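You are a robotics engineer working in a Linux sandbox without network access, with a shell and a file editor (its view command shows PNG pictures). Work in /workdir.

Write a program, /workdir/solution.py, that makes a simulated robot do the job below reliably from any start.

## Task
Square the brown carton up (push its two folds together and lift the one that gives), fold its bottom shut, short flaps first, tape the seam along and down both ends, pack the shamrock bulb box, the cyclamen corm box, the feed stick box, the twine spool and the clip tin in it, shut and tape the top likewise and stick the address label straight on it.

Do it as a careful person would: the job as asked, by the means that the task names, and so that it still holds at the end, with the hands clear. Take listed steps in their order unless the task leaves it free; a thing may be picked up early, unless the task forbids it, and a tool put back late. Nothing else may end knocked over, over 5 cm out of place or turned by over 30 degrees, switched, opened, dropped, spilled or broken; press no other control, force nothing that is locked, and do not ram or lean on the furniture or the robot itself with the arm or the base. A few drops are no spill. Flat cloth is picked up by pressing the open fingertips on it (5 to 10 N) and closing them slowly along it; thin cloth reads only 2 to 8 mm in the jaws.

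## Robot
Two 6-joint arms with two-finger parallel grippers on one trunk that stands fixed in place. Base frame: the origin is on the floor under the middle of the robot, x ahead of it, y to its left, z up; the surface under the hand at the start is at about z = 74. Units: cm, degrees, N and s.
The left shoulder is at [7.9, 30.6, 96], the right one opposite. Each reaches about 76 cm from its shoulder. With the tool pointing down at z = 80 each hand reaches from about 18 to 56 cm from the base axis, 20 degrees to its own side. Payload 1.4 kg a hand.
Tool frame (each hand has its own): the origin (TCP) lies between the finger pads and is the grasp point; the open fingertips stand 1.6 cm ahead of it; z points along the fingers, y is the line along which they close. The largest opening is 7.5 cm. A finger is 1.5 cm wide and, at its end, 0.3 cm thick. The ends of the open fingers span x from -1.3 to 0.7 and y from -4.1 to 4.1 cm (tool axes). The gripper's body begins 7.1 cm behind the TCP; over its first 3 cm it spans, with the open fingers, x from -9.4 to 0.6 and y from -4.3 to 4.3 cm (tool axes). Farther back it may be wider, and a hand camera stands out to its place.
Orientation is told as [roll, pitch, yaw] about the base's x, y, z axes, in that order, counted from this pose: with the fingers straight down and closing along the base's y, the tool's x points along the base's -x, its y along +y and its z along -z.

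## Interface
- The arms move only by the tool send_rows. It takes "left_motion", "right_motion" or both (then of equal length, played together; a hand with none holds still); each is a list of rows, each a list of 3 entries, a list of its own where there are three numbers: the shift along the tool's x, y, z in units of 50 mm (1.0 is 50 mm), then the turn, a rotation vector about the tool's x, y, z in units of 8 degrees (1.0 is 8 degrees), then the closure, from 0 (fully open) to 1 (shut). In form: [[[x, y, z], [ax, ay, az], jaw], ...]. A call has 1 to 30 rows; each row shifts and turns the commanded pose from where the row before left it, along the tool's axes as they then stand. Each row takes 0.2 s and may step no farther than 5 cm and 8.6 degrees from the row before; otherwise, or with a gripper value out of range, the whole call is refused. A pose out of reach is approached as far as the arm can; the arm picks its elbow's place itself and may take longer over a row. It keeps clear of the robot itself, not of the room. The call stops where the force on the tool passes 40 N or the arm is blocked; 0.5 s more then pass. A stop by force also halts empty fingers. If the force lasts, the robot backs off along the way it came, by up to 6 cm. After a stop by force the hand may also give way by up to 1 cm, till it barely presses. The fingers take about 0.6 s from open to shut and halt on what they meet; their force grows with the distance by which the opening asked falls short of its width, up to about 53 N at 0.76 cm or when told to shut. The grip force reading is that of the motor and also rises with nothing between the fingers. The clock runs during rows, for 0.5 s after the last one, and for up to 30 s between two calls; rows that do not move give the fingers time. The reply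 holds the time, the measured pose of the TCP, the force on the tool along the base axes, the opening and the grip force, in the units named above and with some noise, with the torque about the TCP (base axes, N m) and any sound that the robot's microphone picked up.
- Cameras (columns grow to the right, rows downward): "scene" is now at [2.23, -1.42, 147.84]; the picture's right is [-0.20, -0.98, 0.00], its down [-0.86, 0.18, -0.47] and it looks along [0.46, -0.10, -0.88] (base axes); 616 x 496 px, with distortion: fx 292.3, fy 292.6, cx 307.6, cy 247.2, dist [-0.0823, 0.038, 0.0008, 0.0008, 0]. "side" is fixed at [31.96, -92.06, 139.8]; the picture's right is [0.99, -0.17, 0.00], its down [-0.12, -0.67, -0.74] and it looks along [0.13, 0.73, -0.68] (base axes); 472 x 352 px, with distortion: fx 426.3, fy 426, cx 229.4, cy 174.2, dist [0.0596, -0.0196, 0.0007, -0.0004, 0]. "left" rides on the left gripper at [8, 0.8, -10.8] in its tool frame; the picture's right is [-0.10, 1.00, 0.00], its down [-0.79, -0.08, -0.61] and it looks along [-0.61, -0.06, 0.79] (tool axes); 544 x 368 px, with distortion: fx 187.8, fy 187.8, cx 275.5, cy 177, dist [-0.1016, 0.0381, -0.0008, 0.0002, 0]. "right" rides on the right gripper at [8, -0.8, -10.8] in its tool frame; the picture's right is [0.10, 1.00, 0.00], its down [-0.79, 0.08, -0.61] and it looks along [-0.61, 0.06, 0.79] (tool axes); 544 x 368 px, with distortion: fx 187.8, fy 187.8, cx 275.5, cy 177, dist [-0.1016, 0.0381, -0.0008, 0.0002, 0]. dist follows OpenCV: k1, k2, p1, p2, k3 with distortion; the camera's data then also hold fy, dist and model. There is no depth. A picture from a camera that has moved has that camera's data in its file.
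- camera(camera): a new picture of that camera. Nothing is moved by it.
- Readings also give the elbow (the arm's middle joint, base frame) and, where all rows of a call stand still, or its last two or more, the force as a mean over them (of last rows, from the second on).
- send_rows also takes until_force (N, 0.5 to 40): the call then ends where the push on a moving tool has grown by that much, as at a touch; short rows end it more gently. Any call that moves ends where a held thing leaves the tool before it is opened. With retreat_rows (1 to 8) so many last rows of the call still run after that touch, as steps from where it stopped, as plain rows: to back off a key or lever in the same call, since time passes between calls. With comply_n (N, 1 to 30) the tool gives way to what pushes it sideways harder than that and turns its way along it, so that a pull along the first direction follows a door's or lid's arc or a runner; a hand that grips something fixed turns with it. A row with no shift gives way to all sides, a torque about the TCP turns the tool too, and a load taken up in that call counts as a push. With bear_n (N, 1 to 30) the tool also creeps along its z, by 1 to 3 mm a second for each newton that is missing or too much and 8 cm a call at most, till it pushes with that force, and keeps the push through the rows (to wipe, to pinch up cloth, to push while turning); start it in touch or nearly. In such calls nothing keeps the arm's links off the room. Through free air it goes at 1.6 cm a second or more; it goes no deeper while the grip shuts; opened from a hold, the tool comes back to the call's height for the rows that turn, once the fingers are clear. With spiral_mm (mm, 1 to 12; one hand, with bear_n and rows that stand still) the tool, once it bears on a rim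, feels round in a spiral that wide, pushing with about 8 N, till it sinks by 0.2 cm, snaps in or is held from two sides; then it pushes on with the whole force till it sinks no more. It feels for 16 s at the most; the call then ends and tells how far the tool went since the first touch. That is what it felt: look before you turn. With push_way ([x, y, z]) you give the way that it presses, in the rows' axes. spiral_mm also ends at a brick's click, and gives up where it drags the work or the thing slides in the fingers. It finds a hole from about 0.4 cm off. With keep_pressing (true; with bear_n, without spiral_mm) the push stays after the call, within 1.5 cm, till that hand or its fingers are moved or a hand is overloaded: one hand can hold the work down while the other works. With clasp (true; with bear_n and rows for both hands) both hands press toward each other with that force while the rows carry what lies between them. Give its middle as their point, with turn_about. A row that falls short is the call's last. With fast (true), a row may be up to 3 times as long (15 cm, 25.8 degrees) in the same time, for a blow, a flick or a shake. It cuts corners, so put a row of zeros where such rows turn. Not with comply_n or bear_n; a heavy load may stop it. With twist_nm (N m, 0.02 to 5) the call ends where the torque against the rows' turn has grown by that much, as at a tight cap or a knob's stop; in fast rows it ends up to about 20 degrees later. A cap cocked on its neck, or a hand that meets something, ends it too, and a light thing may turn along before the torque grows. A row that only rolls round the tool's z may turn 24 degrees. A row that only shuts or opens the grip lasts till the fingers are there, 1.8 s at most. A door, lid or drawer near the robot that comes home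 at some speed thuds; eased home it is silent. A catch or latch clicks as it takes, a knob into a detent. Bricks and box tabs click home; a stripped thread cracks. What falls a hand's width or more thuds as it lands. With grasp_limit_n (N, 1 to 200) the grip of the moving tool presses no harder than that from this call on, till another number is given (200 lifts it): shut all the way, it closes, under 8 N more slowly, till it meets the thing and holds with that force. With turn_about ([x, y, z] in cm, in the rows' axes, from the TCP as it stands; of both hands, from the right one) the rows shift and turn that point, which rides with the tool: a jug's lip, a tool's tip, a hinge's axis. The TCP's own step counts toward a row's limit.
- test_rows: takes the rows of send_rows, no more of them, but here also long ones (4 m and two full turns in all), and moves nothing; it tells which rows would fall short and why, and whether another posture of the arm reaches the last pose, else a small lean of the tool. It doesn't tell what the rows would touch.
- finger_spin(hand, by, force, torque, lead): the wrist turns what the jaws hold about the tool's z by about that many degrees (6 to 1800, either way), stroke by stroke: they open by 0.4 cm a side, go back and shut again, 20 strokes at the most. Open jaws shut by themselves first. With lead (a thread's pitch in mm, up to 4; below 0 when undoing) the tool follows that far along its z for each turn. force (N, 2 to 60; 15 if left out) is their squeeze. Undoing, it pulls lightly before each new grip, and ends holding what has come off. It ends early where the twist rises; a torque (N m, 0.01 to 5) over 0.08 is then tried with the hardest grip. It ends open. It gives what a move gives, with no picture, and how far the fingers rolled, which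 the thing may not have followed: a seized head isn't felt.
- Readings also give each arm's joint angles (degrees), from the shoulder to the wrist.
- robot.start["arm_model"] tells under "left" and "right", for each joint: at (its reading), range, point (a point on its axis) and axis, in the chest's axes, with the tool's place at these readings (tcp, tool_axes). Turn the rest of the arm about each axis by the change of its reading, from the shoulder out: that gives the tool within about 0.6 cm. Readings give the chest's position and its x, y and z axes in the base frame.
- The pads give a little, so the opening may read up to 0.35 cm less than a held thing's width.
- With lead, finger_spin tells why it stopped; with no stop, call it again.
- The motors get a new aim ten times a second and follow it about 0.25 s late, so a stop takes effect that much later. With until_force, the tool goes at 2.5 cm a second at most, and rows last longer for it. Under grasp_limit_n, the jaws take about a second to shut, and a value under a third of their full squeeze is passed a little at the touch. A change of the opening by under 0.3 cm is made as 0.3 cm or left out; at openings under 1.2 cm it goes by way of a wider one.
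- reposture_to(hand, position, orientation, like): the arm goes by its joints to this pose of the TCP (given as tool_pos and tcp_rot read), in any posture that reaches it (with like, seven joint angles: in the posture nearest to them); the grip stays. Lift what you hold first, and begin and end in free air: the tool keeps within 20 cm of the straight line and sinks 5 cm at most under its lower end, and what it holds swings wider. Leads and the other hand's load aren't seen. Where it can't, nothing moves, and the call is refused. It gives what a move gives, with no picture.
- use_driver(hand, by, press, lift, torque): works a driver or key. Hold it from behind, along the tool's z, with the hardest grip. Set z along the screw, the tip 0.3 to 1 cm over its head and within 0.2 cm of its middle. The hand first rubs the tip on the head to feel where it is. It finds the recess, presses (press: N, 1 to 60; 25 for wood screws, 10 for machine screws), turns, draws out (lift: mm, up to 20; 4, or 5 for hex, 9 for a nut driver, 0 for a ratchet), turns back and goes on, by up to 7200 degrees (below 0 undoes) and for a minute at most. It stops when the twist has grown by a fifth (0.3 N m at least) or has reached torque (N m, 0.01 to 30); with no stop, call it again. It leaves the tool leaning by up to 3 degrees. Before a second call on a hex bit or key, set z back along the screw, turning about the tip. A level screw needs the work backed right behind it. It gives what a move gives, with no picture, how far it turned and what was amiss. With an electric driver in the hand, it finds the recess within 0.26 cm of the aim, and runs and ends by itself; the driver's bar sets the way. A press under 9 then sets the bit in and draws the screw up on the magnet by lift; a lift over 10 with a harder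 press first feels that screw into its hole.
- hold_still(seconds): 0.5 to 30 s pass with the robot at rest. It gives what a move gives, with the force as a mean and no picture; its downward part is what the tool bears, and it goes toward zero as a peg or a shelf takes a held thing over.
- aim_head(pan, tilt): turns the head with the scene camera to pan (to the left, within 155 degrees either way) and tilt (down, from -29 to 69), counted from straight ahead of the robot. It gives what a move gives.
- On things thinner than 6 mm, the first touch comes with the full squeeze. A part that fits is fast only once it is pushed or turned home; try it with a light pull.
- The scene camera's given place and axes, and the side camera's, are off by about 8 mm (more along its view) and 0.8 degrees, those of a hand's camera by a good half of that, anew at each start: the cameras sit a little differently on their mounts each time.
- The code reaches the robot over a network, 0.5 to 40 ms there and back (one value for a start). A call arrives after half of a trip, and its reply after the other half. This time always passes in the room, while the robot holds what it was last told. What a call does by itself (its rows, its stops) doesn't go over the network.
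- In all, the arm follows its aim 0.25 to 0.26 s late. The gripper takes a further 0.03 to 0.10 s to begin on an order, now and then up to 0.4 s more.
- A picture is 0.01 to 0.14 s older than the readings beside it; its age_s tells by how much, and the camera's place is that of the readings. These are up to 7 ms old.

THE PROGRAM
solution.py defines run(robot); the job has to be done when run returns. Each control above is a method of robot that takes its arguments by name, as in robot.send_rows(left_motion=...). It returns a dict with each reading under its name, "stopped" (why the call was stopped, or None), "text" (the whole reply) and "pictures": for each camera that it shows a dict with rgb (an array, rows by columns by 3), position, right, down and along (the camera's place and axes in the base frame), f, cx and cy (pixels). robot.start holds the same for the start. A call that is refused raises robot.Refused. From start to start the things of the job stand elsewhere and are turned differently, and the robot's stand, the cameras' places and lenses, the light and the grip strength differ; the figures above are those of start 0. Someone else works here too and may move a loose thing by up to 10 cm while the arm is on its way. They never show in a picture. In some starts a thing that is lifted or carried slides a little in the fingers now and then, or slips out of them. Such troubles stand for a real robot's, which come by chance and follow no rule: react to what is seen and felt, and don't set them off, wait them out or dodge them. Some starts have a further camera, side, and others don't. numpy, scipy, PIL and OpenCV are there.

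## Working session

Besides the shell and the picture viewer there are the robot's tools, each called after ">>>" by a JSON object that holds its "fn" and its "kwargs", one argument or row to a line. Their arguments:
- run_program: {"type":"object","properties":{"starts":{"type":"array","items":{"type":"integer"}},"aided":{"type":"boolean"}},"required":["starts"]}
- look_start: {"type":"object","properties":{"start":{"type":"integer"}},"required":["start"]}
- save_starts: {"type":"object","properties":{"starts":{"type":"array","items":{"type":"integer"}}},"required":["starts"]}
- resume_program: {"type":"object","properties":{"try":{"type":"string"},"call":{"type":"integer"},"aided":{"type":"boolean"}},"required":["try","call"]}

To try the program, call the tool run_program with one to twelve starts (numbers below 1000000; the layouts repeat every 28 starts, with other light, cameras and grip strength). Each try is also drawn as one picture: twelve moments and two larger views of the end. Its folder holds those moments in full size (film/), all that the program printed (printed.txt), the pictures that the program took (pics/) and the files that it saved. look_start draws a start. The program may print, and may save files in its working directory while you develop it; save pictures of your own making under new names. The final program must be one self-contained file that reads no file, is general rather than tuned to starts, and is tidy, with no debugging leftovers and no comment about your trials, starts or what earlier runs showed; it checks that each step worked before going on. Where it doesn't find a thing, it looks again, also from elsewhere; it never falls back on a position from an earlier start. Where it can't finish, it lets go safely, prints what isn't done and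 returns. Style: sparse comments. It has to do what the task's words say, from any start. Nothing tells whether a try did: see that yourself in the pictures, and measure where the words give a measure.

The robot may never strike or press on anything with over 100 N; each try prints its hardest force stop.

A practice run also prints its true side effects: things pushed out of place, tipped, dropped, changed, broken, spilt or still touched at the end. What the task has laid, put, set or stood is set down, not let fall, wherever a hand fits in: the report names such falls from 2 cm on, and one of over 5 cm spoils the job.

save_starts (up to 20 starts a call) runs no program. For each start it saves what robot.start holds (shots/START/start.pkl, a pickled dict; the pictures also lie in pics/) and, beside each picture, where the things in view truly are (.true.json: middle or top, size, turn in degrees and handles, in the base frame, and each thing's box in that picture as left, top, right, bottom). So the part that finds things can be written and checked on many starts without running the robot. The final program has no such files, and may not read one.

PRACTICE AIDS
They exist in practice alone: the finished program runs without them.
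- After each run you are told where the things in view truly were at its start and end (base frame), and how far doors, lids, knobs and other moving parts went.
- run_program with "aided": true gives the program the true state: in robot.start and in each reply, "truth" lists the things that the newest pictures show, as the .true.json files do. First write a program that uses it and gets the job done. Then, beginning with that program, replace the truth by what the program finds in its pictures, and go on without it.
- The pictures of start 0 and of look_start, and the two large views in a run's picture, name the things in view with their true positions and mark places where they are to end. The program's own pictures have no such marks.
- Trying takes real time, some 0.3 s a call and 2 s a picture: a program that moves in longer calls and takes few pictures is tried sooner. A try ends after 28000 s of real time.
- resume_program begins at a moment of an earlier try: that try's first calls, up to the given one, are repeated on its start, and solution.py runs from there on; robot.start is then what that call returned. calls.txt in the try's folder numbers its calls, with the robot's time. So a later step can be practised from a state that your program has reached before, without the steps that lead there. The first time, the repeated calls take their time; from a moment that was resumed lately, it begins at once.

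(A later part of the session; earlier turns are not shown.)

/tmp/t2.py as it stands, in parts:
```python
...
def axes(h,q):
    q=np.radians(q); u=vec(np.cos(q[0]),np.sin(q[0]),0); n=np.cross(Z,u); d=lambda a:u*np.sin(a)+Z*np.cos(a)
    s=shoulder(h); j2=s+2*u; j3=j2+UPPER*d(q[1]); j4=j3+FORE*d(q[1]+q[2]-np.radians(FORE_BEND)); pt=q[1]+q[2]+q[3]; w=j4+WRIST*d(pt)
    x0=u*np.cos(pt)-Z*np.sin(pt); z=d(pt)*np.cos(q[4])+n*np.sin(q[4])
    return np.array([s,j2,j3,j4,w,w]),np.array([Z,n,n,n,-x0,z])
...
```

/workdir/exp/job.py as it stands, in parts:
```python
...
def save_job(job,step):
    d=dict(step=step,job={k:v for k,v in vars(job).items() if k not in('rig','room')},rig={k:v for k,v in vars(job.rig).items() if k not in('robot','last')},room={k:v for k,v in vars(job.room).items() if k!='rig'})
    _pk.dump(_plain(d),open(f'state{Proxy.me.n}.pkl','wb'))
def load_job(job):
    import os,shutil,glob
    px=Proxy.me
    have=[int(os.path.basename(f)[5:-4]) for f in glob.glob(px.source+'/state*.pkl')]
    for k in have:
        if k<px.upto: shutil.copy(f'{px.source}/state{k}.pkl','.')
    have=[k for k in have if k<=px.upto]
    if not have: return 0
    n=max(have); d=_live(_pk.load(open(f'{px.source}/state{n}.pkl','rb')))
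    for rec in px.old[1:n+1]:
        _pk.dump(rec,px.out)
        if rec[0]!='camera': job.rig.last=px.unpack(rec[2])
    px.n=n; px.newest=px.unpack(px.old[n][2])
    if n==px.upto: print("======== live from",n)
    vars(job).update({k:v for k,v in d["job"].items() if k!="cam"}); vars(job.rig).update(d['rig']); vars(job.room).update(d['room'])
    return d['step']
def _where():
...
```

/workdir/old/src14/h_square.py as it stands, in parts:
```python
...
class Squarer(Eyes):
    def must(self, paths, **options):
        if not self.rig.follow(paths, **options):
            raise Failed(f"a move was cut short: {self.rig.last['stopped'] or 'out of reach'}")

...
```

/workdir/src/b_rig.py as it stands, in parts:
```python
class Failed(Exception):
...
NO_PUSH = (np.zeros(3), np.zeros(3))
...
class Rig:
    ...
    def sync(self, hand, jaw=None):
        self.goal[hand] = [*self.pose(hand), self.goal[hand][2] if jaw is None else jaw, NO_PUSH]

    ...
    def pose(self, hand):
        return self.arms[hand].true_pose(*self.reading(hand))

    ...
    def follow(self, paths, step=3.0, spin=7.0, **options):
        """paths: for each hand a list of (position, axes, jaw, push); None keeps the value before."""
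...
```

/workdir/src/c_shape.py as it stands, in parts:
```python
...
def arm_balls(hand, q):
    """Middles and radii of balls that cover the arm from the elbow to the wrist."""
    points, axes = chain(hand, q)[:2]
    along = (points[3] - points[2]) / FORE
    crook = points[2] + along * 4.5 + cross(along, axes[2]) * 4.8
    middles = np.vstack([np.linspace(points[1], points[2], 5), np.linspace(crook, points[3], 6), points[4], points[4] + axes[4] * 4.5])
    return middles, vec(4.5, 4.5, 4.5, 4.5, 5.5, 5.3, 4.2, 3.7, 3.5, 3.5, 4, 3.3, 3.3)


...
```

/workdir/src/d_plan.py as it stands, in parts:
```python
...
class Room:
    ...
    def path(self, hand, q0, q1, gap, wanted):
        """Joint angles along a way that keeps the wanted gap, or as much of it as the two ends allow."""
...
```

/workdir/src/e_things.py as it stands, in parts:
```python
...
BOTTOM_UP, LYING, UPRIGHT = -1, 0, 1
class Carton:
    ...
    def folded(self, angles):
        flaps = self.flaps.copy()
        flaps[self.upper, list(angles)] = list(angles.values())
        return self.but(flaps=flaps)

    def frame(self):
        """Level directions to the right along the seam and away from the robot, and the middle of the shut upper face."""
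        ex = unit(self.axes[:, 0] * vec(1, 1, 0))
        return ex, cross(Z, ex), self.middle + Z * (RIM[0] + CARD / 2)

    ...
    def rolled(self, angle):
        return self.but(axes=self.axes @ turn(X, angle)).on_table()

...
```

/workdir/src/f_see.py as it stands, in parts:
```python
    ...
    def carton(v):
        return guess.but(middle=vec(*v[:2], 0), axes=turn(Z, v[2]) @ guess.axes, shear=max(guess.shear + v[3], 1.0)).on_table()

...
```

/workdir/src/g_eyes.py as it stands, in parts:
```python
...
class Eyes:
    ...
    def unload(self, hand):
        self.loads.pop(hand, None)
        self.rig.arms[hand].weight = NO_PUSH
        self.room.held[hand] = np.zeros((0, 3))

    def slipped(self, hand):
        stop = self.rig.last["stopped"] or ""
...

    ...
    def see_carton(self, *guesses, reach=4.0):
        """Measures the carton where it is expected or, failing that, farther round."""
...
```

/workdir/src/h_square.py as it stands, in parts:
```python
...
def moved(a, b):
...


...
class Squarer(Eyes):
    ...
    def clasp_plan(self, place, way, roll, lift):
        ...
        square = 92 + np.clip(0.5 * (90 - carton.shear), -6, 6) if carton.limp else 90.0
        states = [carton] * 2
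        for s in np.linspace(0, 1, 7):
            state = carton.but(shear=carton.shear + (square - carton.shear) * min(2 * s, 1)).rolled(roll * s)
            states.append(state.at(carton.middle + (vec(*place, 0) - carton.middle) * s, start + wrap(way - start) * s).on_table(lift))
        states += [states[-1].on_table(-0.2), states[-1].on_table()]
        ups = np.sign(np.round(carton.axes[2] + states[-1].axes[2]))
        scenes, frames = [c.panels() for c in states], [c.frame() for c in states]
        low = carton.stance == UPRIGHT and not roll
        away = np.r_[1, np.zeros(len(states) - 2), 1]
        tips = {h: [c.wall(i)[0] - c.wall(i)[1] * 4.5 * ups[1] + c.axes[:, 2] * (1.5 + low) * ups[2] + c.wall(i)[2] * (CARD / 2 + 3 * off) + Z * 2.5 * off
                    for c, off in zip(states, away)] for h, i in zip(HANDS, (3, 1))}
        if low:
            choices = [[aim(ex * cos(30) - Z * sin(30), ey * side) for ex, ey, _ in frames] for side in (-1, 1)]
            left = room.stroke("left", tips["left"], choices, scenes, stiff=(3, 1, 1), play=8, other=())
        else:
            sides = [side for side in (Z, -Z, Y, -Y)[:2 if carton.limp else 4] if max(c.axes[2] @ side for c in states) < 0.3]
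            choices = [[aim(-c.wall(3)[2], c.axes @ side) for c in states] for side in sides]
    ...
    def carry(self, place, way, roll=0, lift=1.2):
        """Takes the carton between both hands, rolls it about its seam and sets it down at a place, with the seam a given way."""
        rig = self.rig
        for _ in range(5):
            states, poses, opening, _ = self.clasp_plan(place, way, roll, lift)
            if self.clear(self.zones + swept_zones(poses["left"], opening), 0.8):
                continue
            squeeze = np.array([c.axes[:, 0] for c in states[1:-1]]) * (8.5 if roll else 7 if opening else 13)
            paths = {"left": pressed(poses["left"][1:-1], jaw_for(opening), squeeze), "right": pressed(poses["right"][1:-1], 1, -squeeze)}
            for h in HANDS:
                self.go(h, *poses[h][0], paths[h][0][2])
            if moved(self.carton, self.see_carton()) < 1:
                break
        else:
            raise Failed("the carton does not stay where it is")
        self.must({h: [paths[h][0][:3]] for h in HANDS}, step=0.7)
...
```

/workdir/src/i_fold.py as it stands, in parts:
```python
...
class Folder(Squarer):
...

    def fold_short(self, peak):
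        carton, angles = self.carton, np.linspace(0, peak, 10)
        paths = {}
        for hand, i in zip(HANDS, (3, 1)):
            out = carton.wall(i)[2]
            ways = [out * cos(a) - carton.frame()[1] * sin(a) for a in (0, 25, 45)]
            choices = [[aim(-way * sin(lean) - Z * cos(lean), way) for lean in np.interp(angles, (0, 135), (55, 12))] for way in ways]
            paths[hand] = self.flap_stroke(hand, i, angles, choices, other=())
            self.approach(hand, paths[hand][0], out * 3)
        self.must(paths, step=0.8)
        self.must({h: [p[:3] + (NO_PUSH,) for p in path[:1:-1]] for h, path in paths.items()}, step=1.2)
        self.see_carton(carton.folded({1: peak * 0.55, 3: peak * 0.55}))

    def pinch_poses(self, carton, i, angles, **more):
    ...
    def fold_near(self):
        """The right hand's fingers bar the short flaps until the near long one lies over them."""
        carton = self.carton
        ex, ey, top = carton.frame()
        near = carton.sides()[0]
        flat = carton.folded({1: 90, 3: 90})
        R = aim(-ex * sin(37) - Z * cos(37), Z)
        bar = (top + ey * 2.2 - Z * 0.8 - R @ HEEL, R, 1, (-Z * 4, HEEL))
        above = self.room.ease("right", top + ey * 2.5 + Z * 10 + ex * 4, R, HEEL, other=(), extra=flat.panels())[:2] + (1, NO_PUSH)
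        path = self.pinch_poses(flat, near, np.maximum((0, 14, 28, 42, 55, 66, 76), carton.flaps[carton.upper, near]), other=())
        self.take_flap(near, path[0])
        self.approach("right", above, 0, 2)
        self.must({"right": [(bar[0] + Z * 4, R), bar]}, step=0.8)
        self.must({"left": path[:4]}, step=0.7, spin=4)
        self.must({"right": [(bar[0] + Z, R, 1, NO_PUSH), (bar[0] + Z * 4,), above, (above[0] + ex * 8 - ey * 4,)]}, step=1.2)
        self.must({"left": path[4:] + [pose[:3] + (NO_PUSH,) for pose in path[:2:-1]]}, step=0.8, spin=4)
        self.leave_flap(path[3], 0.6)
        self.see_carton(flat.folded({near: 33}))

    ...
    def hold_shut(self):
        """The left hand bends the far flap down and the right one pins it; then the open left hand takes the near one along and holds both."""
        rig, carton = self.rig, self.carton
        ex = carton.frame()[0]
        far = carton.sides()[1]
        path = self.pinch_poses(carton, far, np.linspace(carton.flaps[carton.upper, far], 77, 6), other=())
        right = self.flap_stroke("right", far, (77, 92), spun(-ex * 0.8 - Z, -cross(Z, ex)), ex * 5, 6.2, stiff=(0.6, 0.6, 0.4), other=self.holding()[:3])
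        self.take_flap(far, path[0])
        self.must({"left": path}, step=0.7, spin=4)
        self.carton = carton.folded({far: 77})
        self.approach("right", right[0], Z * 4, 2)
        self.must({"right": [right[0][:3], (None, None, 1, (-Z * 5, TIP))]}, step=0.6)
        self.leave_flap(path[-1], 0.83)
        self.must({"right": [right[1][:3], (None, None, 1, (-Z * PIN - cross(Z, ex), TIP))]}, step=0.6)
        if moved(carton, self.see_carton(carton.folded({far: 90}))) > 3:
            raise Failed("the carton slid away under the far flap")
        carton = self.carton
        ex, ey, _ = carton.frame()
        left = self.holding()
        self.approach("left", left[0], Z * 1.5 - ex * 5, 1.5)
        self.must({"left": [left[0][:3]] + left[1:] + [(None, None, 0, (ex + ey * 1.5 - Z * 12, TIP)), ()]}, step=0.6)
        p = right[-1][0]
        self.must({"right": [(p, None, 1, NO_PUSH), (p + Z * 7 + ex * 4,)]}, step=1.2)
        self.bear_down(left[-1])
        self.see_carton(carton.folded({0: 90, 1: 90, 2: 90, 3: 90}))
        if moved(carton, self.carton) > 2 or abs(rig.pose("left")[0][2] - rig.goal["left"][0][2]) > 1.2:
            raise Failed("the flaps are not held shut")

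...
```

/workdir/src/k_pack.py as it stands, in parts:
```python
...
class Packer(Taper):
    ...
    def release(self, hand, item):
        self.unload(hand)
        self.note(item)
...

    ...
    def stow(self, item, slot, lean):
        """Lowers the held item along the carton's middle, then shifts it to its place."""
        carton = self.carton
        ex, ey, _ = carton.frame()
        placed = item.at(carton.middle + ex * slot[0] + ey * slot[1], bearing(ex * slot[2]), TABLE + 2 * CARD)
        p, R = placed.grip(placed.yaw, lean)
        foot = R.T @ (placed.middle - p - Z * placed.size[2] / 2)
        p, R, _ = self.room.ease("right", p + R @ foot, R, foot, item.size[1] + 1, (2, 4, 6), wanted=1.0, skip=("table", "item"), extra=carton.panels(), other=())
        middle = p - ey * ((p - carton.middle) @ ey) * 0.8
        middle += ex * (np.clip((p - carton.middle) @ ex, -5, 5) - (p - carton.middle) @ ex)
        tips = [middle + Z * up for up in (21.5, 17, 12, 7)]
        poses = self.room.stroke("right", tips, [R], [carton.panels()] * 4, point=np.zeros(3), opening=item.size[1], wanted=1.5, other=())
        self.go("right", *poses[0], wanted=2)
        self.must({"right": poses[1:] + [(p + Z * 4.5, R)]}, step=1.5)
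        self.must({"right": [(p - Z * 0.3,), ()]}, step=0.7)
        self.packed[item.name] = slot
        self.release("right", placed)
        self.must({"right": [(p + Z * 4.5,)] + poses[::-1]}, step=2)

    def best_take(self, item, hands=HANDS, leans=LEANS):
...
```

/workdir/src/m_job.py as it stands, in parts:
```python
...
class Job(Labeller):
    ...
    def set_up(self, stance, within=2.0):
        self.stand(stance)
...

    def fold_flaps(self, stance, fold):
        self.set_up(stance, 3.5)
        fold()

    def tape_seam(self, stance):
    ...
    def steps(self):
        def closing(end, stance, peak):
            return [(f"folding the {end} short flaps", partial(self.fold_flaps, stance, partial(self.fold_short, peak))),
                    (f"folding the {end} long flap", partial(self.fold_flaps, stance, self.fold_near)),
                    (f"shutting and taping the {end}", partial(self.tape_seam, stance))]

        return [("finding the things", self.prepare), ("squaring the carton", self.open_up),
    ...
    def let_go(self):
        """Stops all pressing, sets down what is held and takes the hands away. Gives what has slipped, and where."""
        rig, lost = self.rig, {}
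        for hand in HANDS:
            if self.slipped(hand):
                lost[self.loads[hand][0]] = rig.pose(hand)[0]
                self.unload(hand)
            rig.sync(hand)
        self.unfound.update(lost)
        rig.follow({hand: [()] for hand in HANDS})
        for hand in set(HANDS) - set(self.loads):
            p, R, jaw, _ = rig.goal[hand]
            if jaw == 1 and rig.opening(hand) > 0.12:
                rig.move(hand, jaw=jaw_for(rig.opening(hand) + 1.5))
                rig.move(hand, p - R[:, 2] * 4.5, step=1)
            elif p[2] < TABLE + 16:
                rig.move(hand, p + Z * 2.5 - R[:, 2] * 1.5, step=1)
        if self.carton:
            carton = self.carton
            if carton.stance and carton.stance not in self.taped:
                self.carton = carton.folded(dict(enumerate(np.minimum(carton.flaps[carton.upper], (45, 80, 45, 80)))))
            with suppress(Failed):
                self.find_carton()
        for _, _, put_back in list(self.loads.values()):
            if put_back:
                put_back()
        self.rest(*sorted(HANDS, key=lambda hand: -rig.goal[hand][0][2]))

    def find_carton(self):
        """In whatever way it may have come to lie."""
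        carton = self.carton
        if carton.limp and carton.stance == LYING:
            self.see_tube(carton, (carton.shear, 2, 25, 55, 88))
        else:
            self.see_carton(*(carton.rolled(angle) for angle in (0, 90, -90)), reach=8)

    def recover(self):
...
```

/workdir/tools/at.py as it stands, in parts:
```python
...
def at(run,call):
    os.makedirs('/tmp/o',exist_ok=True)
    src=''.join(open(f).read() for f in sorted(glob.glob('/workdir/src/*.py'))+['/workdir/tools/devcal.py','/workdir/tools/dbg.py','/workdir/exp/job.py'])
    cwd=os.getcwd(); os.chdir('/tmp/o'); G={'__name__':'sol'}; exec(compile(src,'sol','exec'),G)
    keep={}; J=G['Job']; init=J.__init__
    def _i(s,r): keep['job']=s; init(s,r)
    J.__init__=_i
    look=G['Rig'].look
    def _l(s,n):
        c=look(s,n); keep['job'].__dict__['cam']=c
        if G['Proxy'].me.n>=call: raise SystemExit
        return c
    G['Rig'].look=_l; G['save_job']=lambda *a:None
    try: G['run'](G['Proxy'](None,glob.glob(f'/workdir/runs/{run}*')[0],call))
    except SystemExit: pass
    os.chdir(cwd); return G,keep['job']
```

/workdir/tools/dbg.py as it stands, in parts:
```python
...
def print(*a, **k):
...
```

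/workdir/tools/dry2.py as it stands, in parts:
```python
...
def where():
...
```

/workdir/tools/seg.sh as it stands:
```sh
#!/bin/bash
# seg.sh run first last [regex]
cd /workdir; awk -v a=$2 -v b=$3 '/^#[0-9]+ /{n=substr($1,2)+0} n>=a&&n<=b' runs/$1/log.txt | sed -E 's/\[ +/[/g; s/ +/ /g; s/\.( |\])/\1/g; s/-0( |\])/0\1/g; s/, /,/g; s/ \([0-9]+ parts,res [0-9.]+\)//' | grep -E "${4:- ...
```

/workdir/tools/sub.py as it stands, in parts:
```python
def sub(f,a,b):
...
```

```bash
cd /workdir; W=190 tools/seg.sh 104_start2 550 660 | grep -v "true\b" | tail -90 | sed -E 's/<fold_flaps|<tape_seam//'
```

```text
#574 1363s carry<bring | l p[52.3 -13.3 80.4] e[-1.5 0.5 -2.3] a3 F[-6 9 1] o0.0 | r p[44.6 -39.8 82.3] e[0.1 0 0.1] a0 F[-2 -7 -1] o0.0
#575 1365s carry<bring | l p[47.4 -9.9 80.6] e[-1.9 0.1 -2 ] a4 F[2 3 -1] o0.0 | r p[44.7 -37.2 82.2] e[0.1 0 0.2] a0 F[1 -4 -1] o0.0
#576 1367s carry<bring | l p[43.2 -6.6 81.2] e[-1.6 -0.1 -1.4] a4 F[2 3 -2] o0.0 | r p[44.7 -34.1 82.1] e[0 0.2 0.1] a1 F[1 -5 1] o0.0
#577 1368s carry<bring | l p[39.5 -3.7 82 ] e[-0.9 -0.2 -0.6] a3 F[1 3 -1] o0.0 | r p[44.9 -30.6 82.1] e[0.1 0.3 0.2] a1 F[1 -5 1] o0.0
#578 1369s carry<bring | l p[39.4 -3.7 82 ] e[-0.9 -0.2 -0.3] a3 F[-1 3 0] o0.0 | r p[44.9 -30.6 82.1] e[0.1 0.3 0.4] a1 F[1 -3 0] o0.0
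#579 1371s carry<bring | l p[39.4 -2.6 81 ] e[-0.9 0.9 -1.3] a3 F[2 -2 -3] o0.0 | r p[45 -31 81.8] e[0.1 -0.1 0.1] a0 F[1 -2 -2] o0.0
#580 1372s carry<bring | l p[39.2 0.4 83.3] e[-0.6 0.9 -1.6] a3 F[0 -1 -2] o0.0 | r p[45.5 -33.9 84.3] e[0.1 0 0 ] a0 F[-2 2 0] o0.0
#581 SEE carry<bring carton [42.6 -16.6 79.3] way -80.7 shear 90 fits 0.75/0.00
 carton [42.6 -16.4 79.2] moved[0 0.2 -0.1] turned[0 0 0] shear 89 flaps [[90,90,90,90],[0,33,1,15]]
#582 1376s go<approach | l p[31 -0.8 91.2] e[-0.3 0.7 -1.3] a3 F[2 0 0] o5.22
#583 SEE take_flap<fold_near carton [42.6 -16.6 79.3] way -80.4 shear 90 fits 0.76/0.00
 carton [42.6 -16.4 79.2] moved[0 0.2 -0.1] turned[0 0 -1] shear 89 flaps [[90,90,90,90],[-1,33,1,15]]
#584 1378s take_flap<fold_near | l p[31.8 -6.2 89.8] e[-0.5 1.1 -1.5] a3 F[0 2 2] o5.22
#585 1380s take_flap<fold_near | l p[31.9 -6.3 89.9] e[-0.4 1.1 -1.5] a3 F[-1 2 1] o0.27
#586 1384s go<approach | r p[45.2 -15.3 95.6] e[0.2 -0.2 -0.5] a1 F[-1 0 -1] o0.0
#587 1388s fold_near | r p[44.1 -11.4 85.2] e[0.1 -0.2 -0.1] a1 F[-2 1 4] o0.0
#588 1391s fold_near | l p[37.5 -6.5 92.7] e[0.6 0.1 3.1] a16 F[-5 4 8] o0.66
#589 1396s fold_near | r p[42.6 -23.5 96 ] e[0.3 0.1 -0.1] a0 F[1 0 0] o0.0
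#590 1400s fold_near | l p[38.5 -6.5 91.4] e[1.5 0.1 1.8] a12 F[1 2 3] o0.78
#591 1401s leave_flap<fold_near | l p[36.6 -5.6 88.2] e[-0.3 0.9 -1.3] a2 F[1 0 1] o3.0
#592 1403s leave_flap<fold_near | l p[36.3 -1.4 88.6] e[-0.5 0.7 -1.5] a3 F[1 -1 -2] o3.0
#593 SEE fold_near carton [45 -19 79.3] way -92.3 shear 90 fits 0.78/0.02
 carton [45 -18.7 79.2] moved[0 0.3 -0.1] turned[0 0 -1] shear 89 flaps [[90,90,90,90],[-1,58,1,15]]
=== STEP 10 shutting and taping the top at call 593 clock 1403 cpu 73
#594 1408s go<carry | l p[44.9 -1.4 83.7] e[-0.8 0.9 -1.4] a3 F[0 1 1] o0.0
#595 1412s go<carry | r p[44.4 -36.2 84.5] e[0.2 0 0.1] a0 F[-2 3 1] o0.0
#596 SEE carry<bring carton [45 -19 79.3] way -92.0 shear 90 fits 0.82/0.02
 carton [45 -18.7 79.2] moved[0 0.3 0 ] turned[0 0 -1] shear 89 flaps [[90,90,90,90],[0,58,1,15]]
#597 1414s carry<bring | l p[44.7 -4.2 81.2] e[-0.8 1.2 -1.4] a3 F[0 0 0] o0.0 | r p[44.4 -33.3 81.9] e[0.1 -0.2 -0.1] a1 F[-1 -1 0] o0.0
#598 1416s carry<bring | l p[44.5 -5.2 81.5] e[-1.1 0.1 -1.1] a2 F[2 4 1] o0.0 | r p[44.3 -32.8 82.2] e[0 0.3 0.2] a1 F[0 -6 0] o0.0
#599 1417s carry<bring | l p[41.9 -4.5 81.4] e[-0.1 0.5 -1.1] a2 F[4 3 -3] o0.0 | r p[47.4 -31.6 82.3] e[-0.3 0.6 0.3] a2 F[-4 0 2] o0.0
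#600 1419s carry<bring | l p[38.9 -4.7 81.7] e[0.3 0.8 -0.8] a2 F[2 3 -1] o0.0 | r p[50.5 -29.7 82.3] e[-0.5 0.5 0.1] a3 F[3 -6 0] o0.0
#601 1420s carry<bring | l p[35.9 -5.8 81.7] e[0.4 1 -0.9] a1 F[0 2 -4] o0.0 | r p[52.9 -27.2 82.5] e[-0.7 0.3 0.1] a3 F[-2 -3 1] o0.0
#602 1421s carry<bring | l p[35.6 -6 81.6] e[0.3 0.9 -0.8] a1 F[-1 2 -2] o0.0 | r p[53 -27.2 82.3] e[-0.6 0.4 0.1] a3 F[1 -2 0] o0.0
#603 1422s carry<bring | l p[34.8 -5.9 81.1] e[-0.6 1 -1.3] a2 F[0 -2 2] o0.0 | r p[53.6 -27.6 82 ] e[0 0 -0.1] a1 F[3 -1 -1] o0.0
#604 1424s carry<bring | l p[32.7 -3.8 83.4] e[-0.6 1 -1.5] a3 F[1 -1 -2] o0.0 | r p[53.7 -29.2 84.6] e[-2 0.5 0 ] a2 F[-6 4 1] o0.0
#605 SEE carry<bring carton [41.4 -18.2 79.3] way -54.2 shear 90 fits 0.68/0.03
 carton [41.4 -18 79.2] moved[0 0.3 0 ] turned[0 0 0] shear 89 flaps [[90,90,90,90],[-1,58,33,15]]
#606 1426s go<carry | l p[31 -3.5 83.5] e[-0.7 1.2 -1.5] a3 F[2 0 2] o0.0
#607 1429s go<carry | r p[50.8 -32.2 84.6] e[0.1 0.1 -0.2] a1 F[7 -4 -2] o0.0
#608 SEE carry<bring carton [41.4 -18.2 79.3] way -54.2 shear 90 fits 0.67/0.04
 carton [41.5 -17.9 79.2] moved[0 0.3 0 ] turned[0 0 0] shear 89 flaps [[90,90,90,90],[0,58,1,15]]
#609 1431s carry<bring | l p[32.7 -5.9 81.3] e[-0.7 1.2 -1.3] a3 F[-1 2 1] o0.0 | r p[49.2 -30.2 82.4] e[0.1 -0.3 0.1] a0 F[2 0 0] o0.0
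#610 1432s carry<bring | l p[33.6 -6.7 82.5] e[0.2 0.4 -0.1] a0 F[-2 4 -3] o0.0 | r p[48.7 -29.4 82.1] e[-0.3 0.5 -0.1] a2 F[2 -4 0] o0.0
#611 1433s carry<bring | l p[34 -6.4 82.3] e[-0.1 0.7 -0.3] a0 F[-3 4 0] o0.0 | r p[50 -28.5 82.6] e[-0.6 0.6 0.3] a3 F[-2 -2 1] o0.0
#612 1434s carry<bring | l p[34.6 -6.1 82.1] e[0 0.9 -0.5] a1 F[-4 4 0] o0.0 | r p[51.5 -27.6 82.8] e[-0.7 0.7 0.5] a3 F[7 -6 -1] o0.0
#613 1435s carry<bring | l p[35.3 -6.2 82.1] e[0 0.8 -0.4] a1 F[-4 6 -2] o0.0 | r p[53.1 -26.9 82.6] e[-0.6 0.6 0.3] a2 F[8 -6 -1] o0.0
#614 1436s carry<bring | l p[35.4 -6.1 81.9] e[0.1 0.9 -0.5] a1 F[-4 6 3] o0.0 | r p[53.1 -26.9 82.4] e[-0.5 0.6 0.3] a2 F[2 -3 1] o0.0
#615 1437s carry<bring | l p[34.6 -6 81.1] e[-0.7 1 -1.3] a3 F[1 0 2] o0.0 | r p[53.6 -27.6 82.3] e[0 0 0.1] a0 F[-4 2 1] o0.0
#616 1439s carry<bring | l p[32.6 -3.8 83.3] e[-0.6 1 -1.5] a3 F[1 -1 -2] o0.0 | r p[53.6 -29.1 84.2] e[-2.1 0.7 -0.4] a1 F[2 -1 -1] o0.0
#617 SEE carry<bring carton [41.3 -18.3 79.3] way -51.9 shear 90 fits 0.67/0.04
 carton [41.4 -18 79.2] moved[0 0.3 0 ] turned[0 0 0] shear 89 flaps [[90,90,90,90],[-1,58,33,15]]
#618 1441s go<carry | l p[30.6 -4 83.6] e[-0.5 1.1 -1.4] a3 F[2 1 -4] o0.0
#619 1444s go<carry | r p[51.2 -32 84.7] e[0.1 0 -0.2] a0 F[1 -1 0] o0.0
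#620 SEE carry<bring carton [41.3 -18.3 79.3] way -51.9 shear 90 fits 0.66/0.04
 carton [41.3 -18 79.2] moved[0 0.3 0 ] turned[0 0 0] shear 89 flaps [[90,90,90,90],[0,58,1,15]]
#621 1446s carry<bring | l p[32.2 -6.1 81.2] e[-0.7 1.3 -1.4] a3 F[1 0 3] o0.0 | r p[49.4 -29.9 82.1] e[0 -0.3 -0.2] a0 F[5 -4 -2] o0.0
#622 1447s carry<bring | l p[33.2 -6.9 82.5] e[0.3 0.6 -0.1] a1 F[-3 3 2] o0.0 | r p[49 -29.2 82.2] e[-0.4 0.5 -0.1] a2 F[3 -3 0] o0.0
#623 1448s carry<bring | l p[33.6 -6.6 82.2] e[-0.1 0.7 -0.4] a0 F[-3 4 -2] o0.0 | r p[50.2 -28.3 82.7] e[-0.6 0.7 0.3] a3 F[0 -3 1] o0.0
#624 1449s carry<bring | l p[34.3 -6.3 81.8] e[-0.2 0.8 -0.7] a1 F[-4 5 2] o0.0 | r p[51.4 -27.4 82.8] e[-0.8 0.8 0.4] a3 F[0 -3 1] o0.0
#625 1450s carry<bring | l p[35 -6.2 82 ] e[-0.3 0.8 -0.6] a1 F[-5 6 0] o0.0 | r p[52.9 -26.9 82.8] e[-0.7 0.7 0.4] a3 F[-4 -1 1] o0.0
#626 1451s carry<bring | l p[35.1 -6.2 81.8] e[-0.2 0.8 -0.6] a1 F[-4 4 1] o0.0 | r p[53 -26.9 82.5] e[-0.6 0.7 0.4] a3 F[3 -4 1] o0.0
#627 1452s carry<bring | l p[34.8 -6 81.1] e[-0.5 1 -1.3] a2 F[-2 0 2] o0.0 | r p[53.7 -27.7 82.2] e[0 -0.1 0.1] a0 F[5 -2 -1] o0.0
#628 1454s carry<bring | l p[32.6 -3.9 83.5] e[-0.6 0.9 -1.4] a3 F[1 -1 -2] o0.0 | r p[53.8 -29.1 84.6] e[-1.9 0.6 -0.1] a2 F[0 2 -1] o0.0
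#629 SEE carry<bring carton [41.3 -18.3 79.3] way -50.6 shear 90 fits 0.65/0.06
 carton [41.3 -18 79.2] moved[0 0.3 0 ] turned[0 0 0] shear 89 flaps [[90,90,90,90],[-1,58,33,15]]
#630 1459s go<approach | l p[37.1 0.2 92.2] e[-0.6 0.5 -1.7] a3 F[0 0 1] o5.28
#631 SEE take_flap<hold_shut carton [41.3 -18.3 79.3] way -50.5 shear 90 fits 0.62/0.04
 carton [41.3 -18 79.2] moved[0 0.3 0 ] turned[0 0 0] shear 89 flaps [[90,90,90,90],[-1,58,1,15]]
#632 1461s take_flap<hold_shut | l p[40.5 -3.7 89.5] e[-0.7 0.8 -1.9] a3 F[-2 2 0] o5.28
#633 1462s take_flap<hold_shut | l p[40.6 -3.6 89.5] e[-0.6 0.9 -1.9] a3 F[0 1 0] o0.27
 >> #634 left hand out of reach,approached as far as the arm can: row 24 (row 24: the arm would meet the robot's body; short by 0.3 cm and 4.0 degrees)
#634 1467s hold_shut | l p[33.6 -12.2 91.6] e[-2.3 -3.4 5.7] a32 F[-10 8 11] o1.38
 >> #635 stopped in row 5 (left hand): the held thing left the tool; the commanded pose is now the measured one stopped in row 5 (left hand): the held thing left the tool; the commanded pose
#635 1470s go<approach | r p[54.5 -26.7 88.3] e[7.8 -5.4 -3.2] a51 F[-1 -1 0] o0.0
Trouble in shutting and taping the top: a move was cut short: stopped in row 5 (left hand): the held thing left the tool; the commanded pose is now the measured one.
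#636 1470s let_go<recover | l p[35.1 -8.3 84.6] e[0 0 0] a0 F[0 0 0] o0.0 | r p[54.7 -26.7 88.7] e[0.1 0 0.4] a2 F[-3 1 -1] o0.0
#637 1472s let_go<recover | r p[53.5 -27.6 90.9] e[-0.8 0.3 -0.9] a2 F[-3 2 -1] o0.0
#638 1473s let_go<recover | l p[33.9 -7.5 87.1] e[0.1 0.1 -0.3] a1 F[1 0 0] o0.0
#643 1483s go<rest | r p[24.1 -51.9 102.9] e[0.1 0.1 -0.1] a0 F[2 -1 2] o0.0
#645 1502s go<rest | l p[25.8 45.9 102.3] e[-0.2 -0.1 0.3] a1 F[0 0 0] o0.0
#646 1504s go<rest | l p[19.8 53.9 102.5] e[-0.2 -0.1 0.5] a1 F[-2 -2 -1] o0.0
#647 1506s go<rest | r p[17.2 -57.7 101 ] e[0.2 0.3 0 ] a1 F[-1 3 -3] o0.0
Trouble in shutting and taping the top: the carton does not stand as it should.
#651 1508s let_go<recover | l p[19.7 53.7 102.7] e[-0.1 -0.2 0.2] a0 F[2 2 2] o0.0 | r p[17.2 -57.7 100.9] e[0.1 0 -0.1] a0 F[0 0 1] o0.0
#655 1511s go<rest | l p[25.6 46 102.4] e[-0.4 0 0.4] a1 F[0 1 -1] o0.0
#656 1513s go<rest | r p[24 -52.1 103 ] e[0 -0.1 0 ] a0 F[-2 1 -1] o0.0
#657 1515s go<rest | l p[19.8 53.9 102.5] e[-0.2 -0.1 0.5] a1 F[0 -3 -1] o0.0
#658 1517s go<rest | r p[17.1 -57.8 101.1] e[0.1 0.2 0.1] a1 F[2 -2 2] o0.0
Trouble in shutting and taping the top: the carton does not stand as it should.
```

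```bash
cd /workdir; ls runs/104_start2/pics | tail -30 | tr '\n' ' '; tail -12 runs/104_start2/log.txt | cut -c1-250; cat tools/vis.py | head -40
```

```text
705_scene.json 705_scene.png 706_scene.json 706_scene.png 707_scene.json 707_scene.png 712_scene.json 712_scene.png 713_scene.json 713_scene.png 714_scene.json 714_scene.png 716_scene.json 716_scene.png 717_scene.json 717_scene.png 718_scene.json 718_scene.png 723_scene.json 723_scene.png 724_scene.json 724_scene.png 725_scene.json 725_scene.png 727_scene.json 727_scene.png 728_scene.json 728_scene.png 729_scene.json 729_scene.png #669 1528s go<rest | r p[ 17.1 -57.9 101. ] e[0.1 0.1 0. ] a0 F[ 2. -2.  2.] o0.0
Trouble in shutting and taping the top: the carton does not stand as it should.
#673 1530s let_go<recover | l p[ 19.7  53.6 102.7] e[-0.  -0.2  0.3] a0 F[ 0.  1. -1.] o0.0 | r p[ 17.1 -57.8 101. ] e[ 0.1  0.1 -0. ] a0 F[ 0. -0.  0.] o0.0
#677 1533s go<rest | l p[ 25.6  46.  102.3] e[-0.4  0.   0.3] a1 F[-1. -1. -0.] o0.0
#678 1535s go<rest | r p[ 24.  -52.  102.9] e[-0.  -0.  -0.1] a0 F[ 0. -1. -0.] o0.0
#679 1537s go<rest | l p[ 19.8  53.8 102.5] e[-0.2 -0.2  0.5] a1 F[ 0. -2.  1.] o0.0
#680 1539s go<rest | r p[ 17.  -57.9 101. ] e[0.  0.1 0. ] a1 F[ 0. -1.  2.] o0.0
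Trouble in shutting and taping the top: the carton does not stand as it should.
#684 1541s let_go<attempt | l p[ 19.6  53.8 102.9] e[-0.2 -0.   0.3] a1 F[ 0.  0. -1.] o0.0 | r p[ 17.1 -57.8 101.1] e[0.1 0.1 0. ] a0 F[ 1. -3.  2.] o0.0
#688 1544s go<rest | l p[ 25.6  46.1 102.4] e[-0.4  0.1  0.4] a1 F[1. 3. 2.] o0.0
#689 1546s go<rest | r p[ 23.9 -52.  103.1] e[-0.1 -0.   0.1] a0 F[ 1. -1.  1.] o0.0
=== GAVE UP shutting and taping the top
import json,sys,glob,pickle
import numpy as np, cv2
from PIL import Image, ImageDraw
for _f in sorted(glob.glob('/workdir/src/*.py')): exec(open(_f).read())
np.set_printoptions(precision=2,suppress=True,linewidth=200)
def load(f):
    d=json.load(open(f[:-4]+'.json')); d['rgb']=np.array(Image.open(f).convert('RGB')); return Camera(d)
def tri(obs):
    A=np.zeros((3,3));b=np.zeros(3)
    for c,px in obs:
        d=unit(c.rays(np.array(px,float))); M=np.eye(3)-np.outer(d,d); A+=M;b+=M@c.pos
    p=np.linalg.solve(A,b)
    return p,[np.round(c.project(p)-px,1) for c,px in obs]
def ortho(c,o,ex,ey,w,h,res=0.1):
    u,v=np.meshgrid(np.arange(0,w,res),np.arange(0,h,res))
    px=c.project(o+u[...,None]*ex+v[...,None]*ey).astype(np.float32)
    return cv2.remap(c.rgb,px[...,0],px[...,1],cv2.INTER_CUBIC)
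def records(run):
    out=[]
    with open(sorted(glob.glob(f'/workdir/runs/{run}*'))[0]+'/rec.pkl','rb') as f:
        while True:
            try: out.append(pickle.load(f))
            except EOFError: break
    return out
def cam_of(rec,name=None):
    P=rec[2]['pictures']; d=dict(P[name] if name else list(P.values())[0]); d['rgb']=cv2.imdecode(d['rgb'],1); return Camera(d)
def thing(rec,name):
    for t in rec[2].get('truth',[]):
        if t['name']==name: return t
def pose_of(rec,h): return np.array(rec[2][h+'_tool_pos']),rpy(*rec[2][h+'_tcp_rot'])
def replay(run):
    """rig + cameras of a recorded run (no calibration applied)"""
    rs=records(run)
    class FR: start=dict(rs[0][2])
    rig=Rig(FR()); cams=[]
    for i,r in enumerate(rs[1:],1):
        if r[0]=='camera':
            name=r[1]['camera']; c=cam_of(r); c.name,c.given,c.truth,c.n=name,(c.pos,c.R),{t['name']:t for t in r[2].get('truth',[])},i
            if name in HANDS: c.reading,c.opening=rig.reading(name),rig.opening(name)
            cams.append(c)
```

```bash
cd /workdir; python3 tools/mont.py v/a.png 2 2 crop=150,100,470,380 runs/104_start2/pics/727_scene.png $(ls runs/104_start2/pics/*scene.png | awk -F/ '{n=substr($4,1,3)+0; if(n<676) l=$0} END{print l}'); sed -n '40,80p' tools/vis.py
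```

```text
            cams.append(c)
        elif 'left_tool_pos' in r[2]: rig.last=r[2]
    return rig,cams
def draw(cam,solids,im=None,col=(255,255,0),pts=None):
    im=cam.rgb.copy() if im is None else im
    for p in outline(cam,solids,.5)[1]: im[int(p[1]+.5),int(p[0]+.5)]=col
    if pts is not None:
        for p in pts: im[int(p[1]+.5),int(p[0]+.5)]=(255,0,0)
    return im
def save(ims,cols,scale=1,f='a'):
    ims=[cv2.resize(i,None,fx=scale,fy=scale,interpolation=cv2.INTER_AREA if scale<1 else cv2.INTER_NEAREST) for i in ims]; h=max(i.shape[0] for i in ims); w=max(i.shape[1] for i in ims)
    ims=[np.pad(i,((0,h-i.shape[0]),(0,w-i.shape[1]),(0,0))) for i in ims]; ims+=[0*ims[0]]*(-len(ims)%cols)
    Image.fromarray(np.vstack([np.hstack(ims[i:i+cols]) for i in range(0,len(ims),cols)])).save(f'/workdir/v/{f}.png')
def calibrated(run):
    rig,cams=replay(run); sc=cams[0]; tb=find_table(sc); fl=find_flat(sc)
    use=[sc]+[c for c in cams if c.name=='left'][:6]+[c for c in cams if c.name=='right'][:6]
    tb,fl=calibrate(rig,[sc],tb,fl,(8,4,3))
    if len(use)>1: tb,fl=calibrate(rig,use,tb,fl,(30,20,10,5,3))
    for c in cams: rig.place(c)
    return rig,cams,tb,fl
sys.path.insert(0,'/workdir/tools'); from layouts import layout
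def true_flat(n):
    t=layout(n)['brown carton inside']; true=vec(*t['top'][:2],0)+heading(t['yaw']+90)*4.5; true[2]=t['yaw']; return true
def shot(n):
    class FR: start=pickle.load(open(f'/workdir/shots/{n}/start.pkl','rb'))
    rig=Rig(FR()); c=Camera(FR.start['pictures']['scene']); c.name,c.given='scene',(c.pos,c.R)
    tb=find_table(c); fl=true_flat(n); tb,fl=calibrate(rig,[c],tb,fl,(10,6,4,3)); return rig,c,tb,fl
def to_seen(n,fl,p):
    t=true_flat(n); return turn(Z,fl[2]-t[2])@(vec(*p)-vec(*t[:2],0))+vec(*fl[:2],0)
def fit_truth(truth,guess):
    obs=[];a=guess.shear;fl=guess.flaps.copy();W=('front','right','back','left')
    for t in truth.values():
        w=t['name'].split()
        if t['name']=='brown carton': obs.append((None,0,t['centre']))
        elif 'carton' in w and w[-1]=='wall':
            obs.append((None,W.index(w[2]),t['centre'])); a=180-t['now'] if w[2]=='back' else t['now']
        elif 'carton' in w and w[-1]=='flap':
            e=int(w[3]=='top'); fl[e,W.index(w[2])]=t['now']; obs.append((e,W.index(w[2]),t['pivot']))
    if len(obs)<3: return None
    def make(x): return Carton(guess.middle+x[:3],from_rotvec(x[3:6])@guess.axes,a,fl)
    def f(x):
```

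View /workdir/v/a.png

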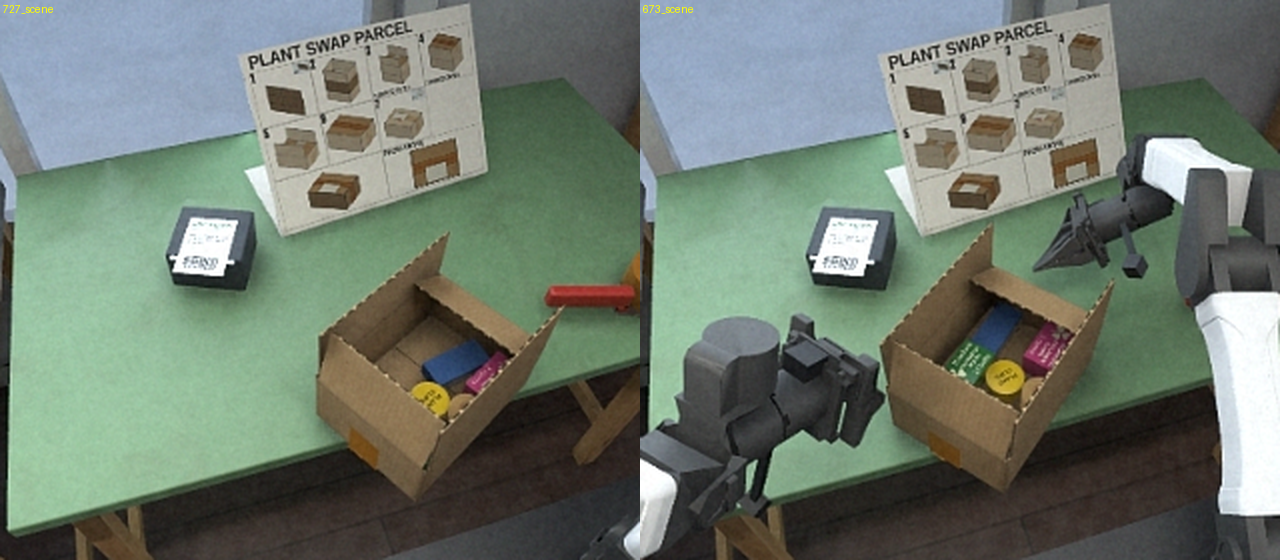

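```bash
cd /workdir; cat > /tmp/lag.py <<'E'
import re,glob,sys,collections
import numpy as np
pat=sys.argv[2]
out=collections.defaultdict(list)
for f in sorted(glob.glob(f'/workdir/runs/{sys.argv[1]}*/log.txt')):
    k=0;prev=None
    for l in open(f):
        m=re.match(r'#(\d+) \d+s (\S+) (.*)',l)
        if l.startswith('=== STEP'): k=0
        if not m: continue
        if re.match(pat,m[2]):
            k+=1
            for h,e,a in re.findall(r'\| (\w) p\[[^]]*\] e\[([^]]*)\] a(\d+)',m[3]):
                out[(k,h)].append(f"{np.linalg.norm([float(x) for x in e.split()]):.1f}/{a}")
for k in sorted(out): print(k,' '.join(out[k]))
E
python3 /tmp/lag.py 104 'fold_near'; echo; python3 /tmp/lag.py 104 'hold_shut'
```

```text
(1, 'r') 0.2/0 0.4/0 0.3/0 0.3/1 0.7/1 0.7/1 0.9/1 0.1/0 0.2/1 0.6/1 1.3/3 0.1/0 0.2/0 0.4/1 0.5/1 0.3/0 1.1/3 0.4/1 0.4/1 0.3/1 0.5/1
(2, 'l') 0.4/2 0.1/2 0.3/2 0.4/2 0.7/2 0.3/3 0.6/1 0.3/2 3.2/16 0.2/2 1.4/8 0.4/2 0.4/1 0.5/3 0.7/3 0.4/2 0.4/2 0.2/2 0.3/2 0.2/2 0.5/2
(3, 'r') 0.3/0 0.3/1 0.1/0 0.4/0 0.6/0 0.2/1 0.5/1 0.4/0 0.3/0 0.1/1 0.3/1 0.3/0 0.5/1 0.4/1 0.5/1 0.2/0 2.7/1 0.8/0 0.5/0 0.3/1 0.3/0
(4, 'l') 0.3/1 0.1/1 0.5/1 0.4/0 0.7/1 0.3/1 0.7/1 0.3/1 2.3/12 0.2/1 0.8/2 0.3/1 0.4/1 0.5/1 0.7/1 0.4/1 0.4/1 0.2/1 0.5/1 0.2/1 0.4/1

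(1, 'l') 0.2/2 0.2/2 0.6/6 0.2/2 0.6/5 0.2/2 0.4/4 0.4/2 7.0/32 0.2/1 1.0/8 0.4/2 0.5/4 0.4/2 0.9/5 0.3/2 1.1/7 0.1/2 0.3/2 0.3/4
(2, 'r') 0.2/0 0.3/0 0.4/0 0.1/1 0.8/1 0.2/0 0.6/0 0.2/1 0.2/1 0.8/1 0.1/0 0.3/0 0.1/1 0.7/1 0.3/1 6.0/16 0.4/0 0.3/0 0.6/0
(3, 'r') 0.3/1 0.5/1 0.5/1 0.6/1 0.9/1 0.3/1 0.7/1 0.3/1 0.4/1 0.5/1 0.3/1 0.4/1 0.4/2 0.7/2 0.6/1 3.2/11 0.5/0 0.5/1 0.2/1
(4, 'l') 2.0/4 1.7/3 1.9/4 2.3/4 2.6/1 1.9/3 2.3/1 1.9/3 2.1/3 1.7/3 1.7/3 1.4/5 2.3/4 2.3/3 1.7/3 1.9/3 1.7/3 1.6/1
(5, 'r') 1.8/6 1.1/6 0.4/6 2.0/11 3.6/13 1.7/5 0.5/7 0.3/6 1.8/6 1.0/6 2.2/5 2.3/4 1.6/7 1.3/6 2.6/4 2.4/5 2.0/4 0.9/6
(6, 'l') 0.5/5 0.5/1
(7, 'r') 0.3/1 0.2/1
(8, 'r') 0.8/2 0.3/1
(9, 'l') 2.1/4 1.3/2
(10, 'r') 0.6/6 2.6/4
```

```bash
cd /workdir; cat tools/sub.py; python3 - <<'E'
import sys; sys.path.insert(0,'tools')
from sub import *
sub('src/h_square.py','low = carton.stance == UPRIGHT and not roll\n','low = carton.stance == UPRIGHT and not roll and not self.packed\n')
sub('src/h_square.py','(8.5 if roll else 7 if opening else 13)','(8.5 if roll else 13 if not opening else 11 if self.packed else 7)')
sub('src/c_shape.py','points[4] + axes[4] * 4.5])','points[4] + axes[4] * 5.3])')
sub('src/c_shape.py','4, 3.3, 3.3)','4, 3.3, 3.7)')
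sub('src/k_pack.py','''        self.must({"right": poses[1:] + [(p + Z * 4.5, R)]}, step=1.5)
        self.must({"right": [(p - Z * 0.3,), ()]}, step=0.7)
        self.packed[item.name] = slot
        self.release("right", placed)
        self.must({"right": [(p + Z * 4.5,)] + poses[::-1]}, step=2)
''','''        poses.append((p + Z * 4.5, R))
        if rig.follow({"right": poses[1:]}, step=1.5):
            rig.follow({"right": [(p - Z * 0.3,), ()]}, step=0.7)
        height = rig.pose("right")[0][2]
        if height < p[2] + 4.3 and not self.slipped("right"):
            self.packed[item.name] = slot
            self.release("right", placed)
        self.must({"right": [pose for pose in poses[:0:-1] if pose[0][2] > height] + poses[:1]}, step=2)
        if item.name not in self.packed:
            raise Failed(f"the {item.name} did not go in")
''')
sub('src/k_pack.py','''        carton = self.carton
        ex, ey, _ = carton.frame()
        placed''','''        rig, carton = self.rig, self.carton
        ex, ey, _ = carton.frame()
        placed''')
sub('src/i_fold.py','''    def fold_short(self, peak):''','''    def bend(self, paths, **options):
        self.must(paths, **options)
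        if any(np.linalg.norm(self.rig.pose(hand)[0] - self.rig.goal[hand][0]) > 2.3 for hand in paths):
            raise Failed("a flap does not give")

    def fold_short(self, peak):''')
sub('src/i_fold.py','''        self.must(paths, step=0.8)
        self.must({h: [p[:3] + (NO_PUSH,) for p in path[:1:-1]] for h, path in paths.items()}, step=1.2)
        self.see_carton(carton.folded({1: peak * 0.55, 3: peak * 0.55}))
''','''        self.bend(paths, step=0.8)
        self.must({h: [p[:3] + (NO_PUSH,) for p in path[:1:-1]] for h, path in paths.items()}, step=1.2)
        if moved(carton, self.see_carton(carton.folded({1: peak * 0.55, 3: peak * 0.55}))) > 5:
            raise Failed("the carton slid away under the short flaps")
''')
sub('src/i_fold.py','self.must({"left": path[:4]}, step=0.7, spin=4)','self.bend({"left": path[:4]}, step=0.7, spin=4)')
sub('src/i_fold.py','self.must({"left": path}, step=0.7, spin=4)','self.bend({"left": path}, step=0.7, spin=4)')
sub('src/m_job.py','''    def fold_flaps(self, stance, fold):
        self.set_up(stance, 3.5)
        fold()
''','''    def fold_flaps(self, stance, peak):
        for fold in (partial(self.fold_short, peak), self.fold_near):
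            self.set_up(stance, 3.5)
            fold()
''')
sub('src/m_job.py','''            return [(f"folding the {end} short flaps", partial(self.fold_flaps, stance, partial(self.fold_short, peak))),
                    (f"folding the {end} long flap", partial(self.fold_flaps, stance, self.fold_near)),
                    (f"shutting and taping the {end}", partial(self.tape_seam, stance))]
''','''            return [(f"folding the {end} flaps", partial(self.fold_flaps, stance, peak)),
                    (f"shutting and taping the {end}", partial(self.tape_seam, stance))]
''')
sub('src/m_job.py',''' Gives what has slipped, and where."""
        rig, lost = self.rig, {}''','''"""
        rig = self.rig''')
sub('src/m_job.py','''                lost[self.loads[hand][0]] = rig.pose(hand)[0]
                self.unload(hand)
            rig.sync(hand)
        self.unfound.update(lost)
''','''                self.unfound[self.loads[hand][0]] = rig.pose(hand)[0]
                self.unload(hand)
            rig.sync(hand)
''')
sub('src/m_job.py','''            self.see_carton(*(carton.rolled(angle) for angle in (0, 90, -90)), reach=8)
''','''            sprung = [carton.folded({i: 0 for i in flaps}) for flaps in ((0,), (2,), range(4)) if carton.stance and carton.stance not in self.taped]
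            self.see_carton(*(carton.rolled(angle) for angle in (0, 90, -90)), *sprung, reach=8)
''')
sub('exp/job.py',"    return d['step']","    return d['step'] if 'v' in d else [0,1,2,3,3,4,5,6,7,7,8,9,10][d['step']]")
sub('exp/job.py',"d=dict(step=step,","d=dict(v=2,step=step,")
sub('exp/job.py',"UPTO=11","UPTO=99")
E
cat tools/dryall.sh; grep -n "UPTO\|STEP\|steps()" tools/*.py tools/*.sh | head -20
```

```text
def sub(f,a,b):
    f=f if '/' in f else f'/workdir/src/{f}.py'
    s=open(f).read(); assert s.count(a)==1,(f,a,s.count(a)); open(f,'w').write(s.replace(a,b))
def cut(f,a,b,new):
    f=f if '/' in f else f'/workdir/src/{f}.py'
    s=open(f).read(); i=s.index(a); j=s.index(b,i) if b else len(s); open(f,'w').write(s[:i]+new+s[j:])
#!/bin/bash
cd /workdir; export OMP_NUM_THREADS=1 OPENBLAS_NUM_THREADS=1
L=${2:-"[n for n in range(28) if n not in (5,14)]"}
python3 tools/dry2.py "$L[::2]" $1 > /tmp/d0.txt 2>&1 & python3 tools/dry2.py "$L[1::2]" $1 > /tmp/d1.txt 2>&1; wait; cat /tmp/d0.txt /tmp/d1.txt
tools/clasp.py:17:    fake=Fake(pickle.load(open(f'/workdir/shots/{N}/start.pkl','rb'))); J=Dry(fake); FL={}; NOTE=[]; STEP=0
tools/dry2.py:25:    k=(STEP,where(),kind); FL[k]=max(FL.get(k,0),v)
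tools/dry2.py:66:        for STEP,(name,f) in enumerate(J.steps()[:upto]): f(); NOTE+=['|'] if STEP==1 else []
tools/dry2.py:67:    except Exception as e: err=f'FAIL {STEP} {e} '+'/'.join(f.name for f in traceback.extract_tb(e.__traceback__)[1:]) if isinstance(e,Failed) else traceback.format_exc()
tools/sum.sh:3:cd /workdir; W=${W:-150} tools/lg.sh $1 | grep "^runs\|SEE\|STEP\|DONE\|>>\|^ carton\|Fail\|Error\|line [0-9]\|^[A-Z!]" | sed -E 's/ (moved|turned)\[[^]]*\]//g; s/File "solution.py",//' | tail -${2:-60}
tools/tr.sh:3:cd /workdir; for d in $(ls -d runs/$1_start* | sort -t t -k3 -n); do echo "${d##*start}: $(awk '/^#[0-9]+ /{n=$1} /^=== STEP/{s=$3} /^Trouble|slipped|^=== (DONE|GAVE)|Error/{sub(/^Trouble in [^:]*: /,""); printf "[%s%s] %s ",s,n,substr($0,1,'${W:-70}')}' $d/log.txt)"; done
```

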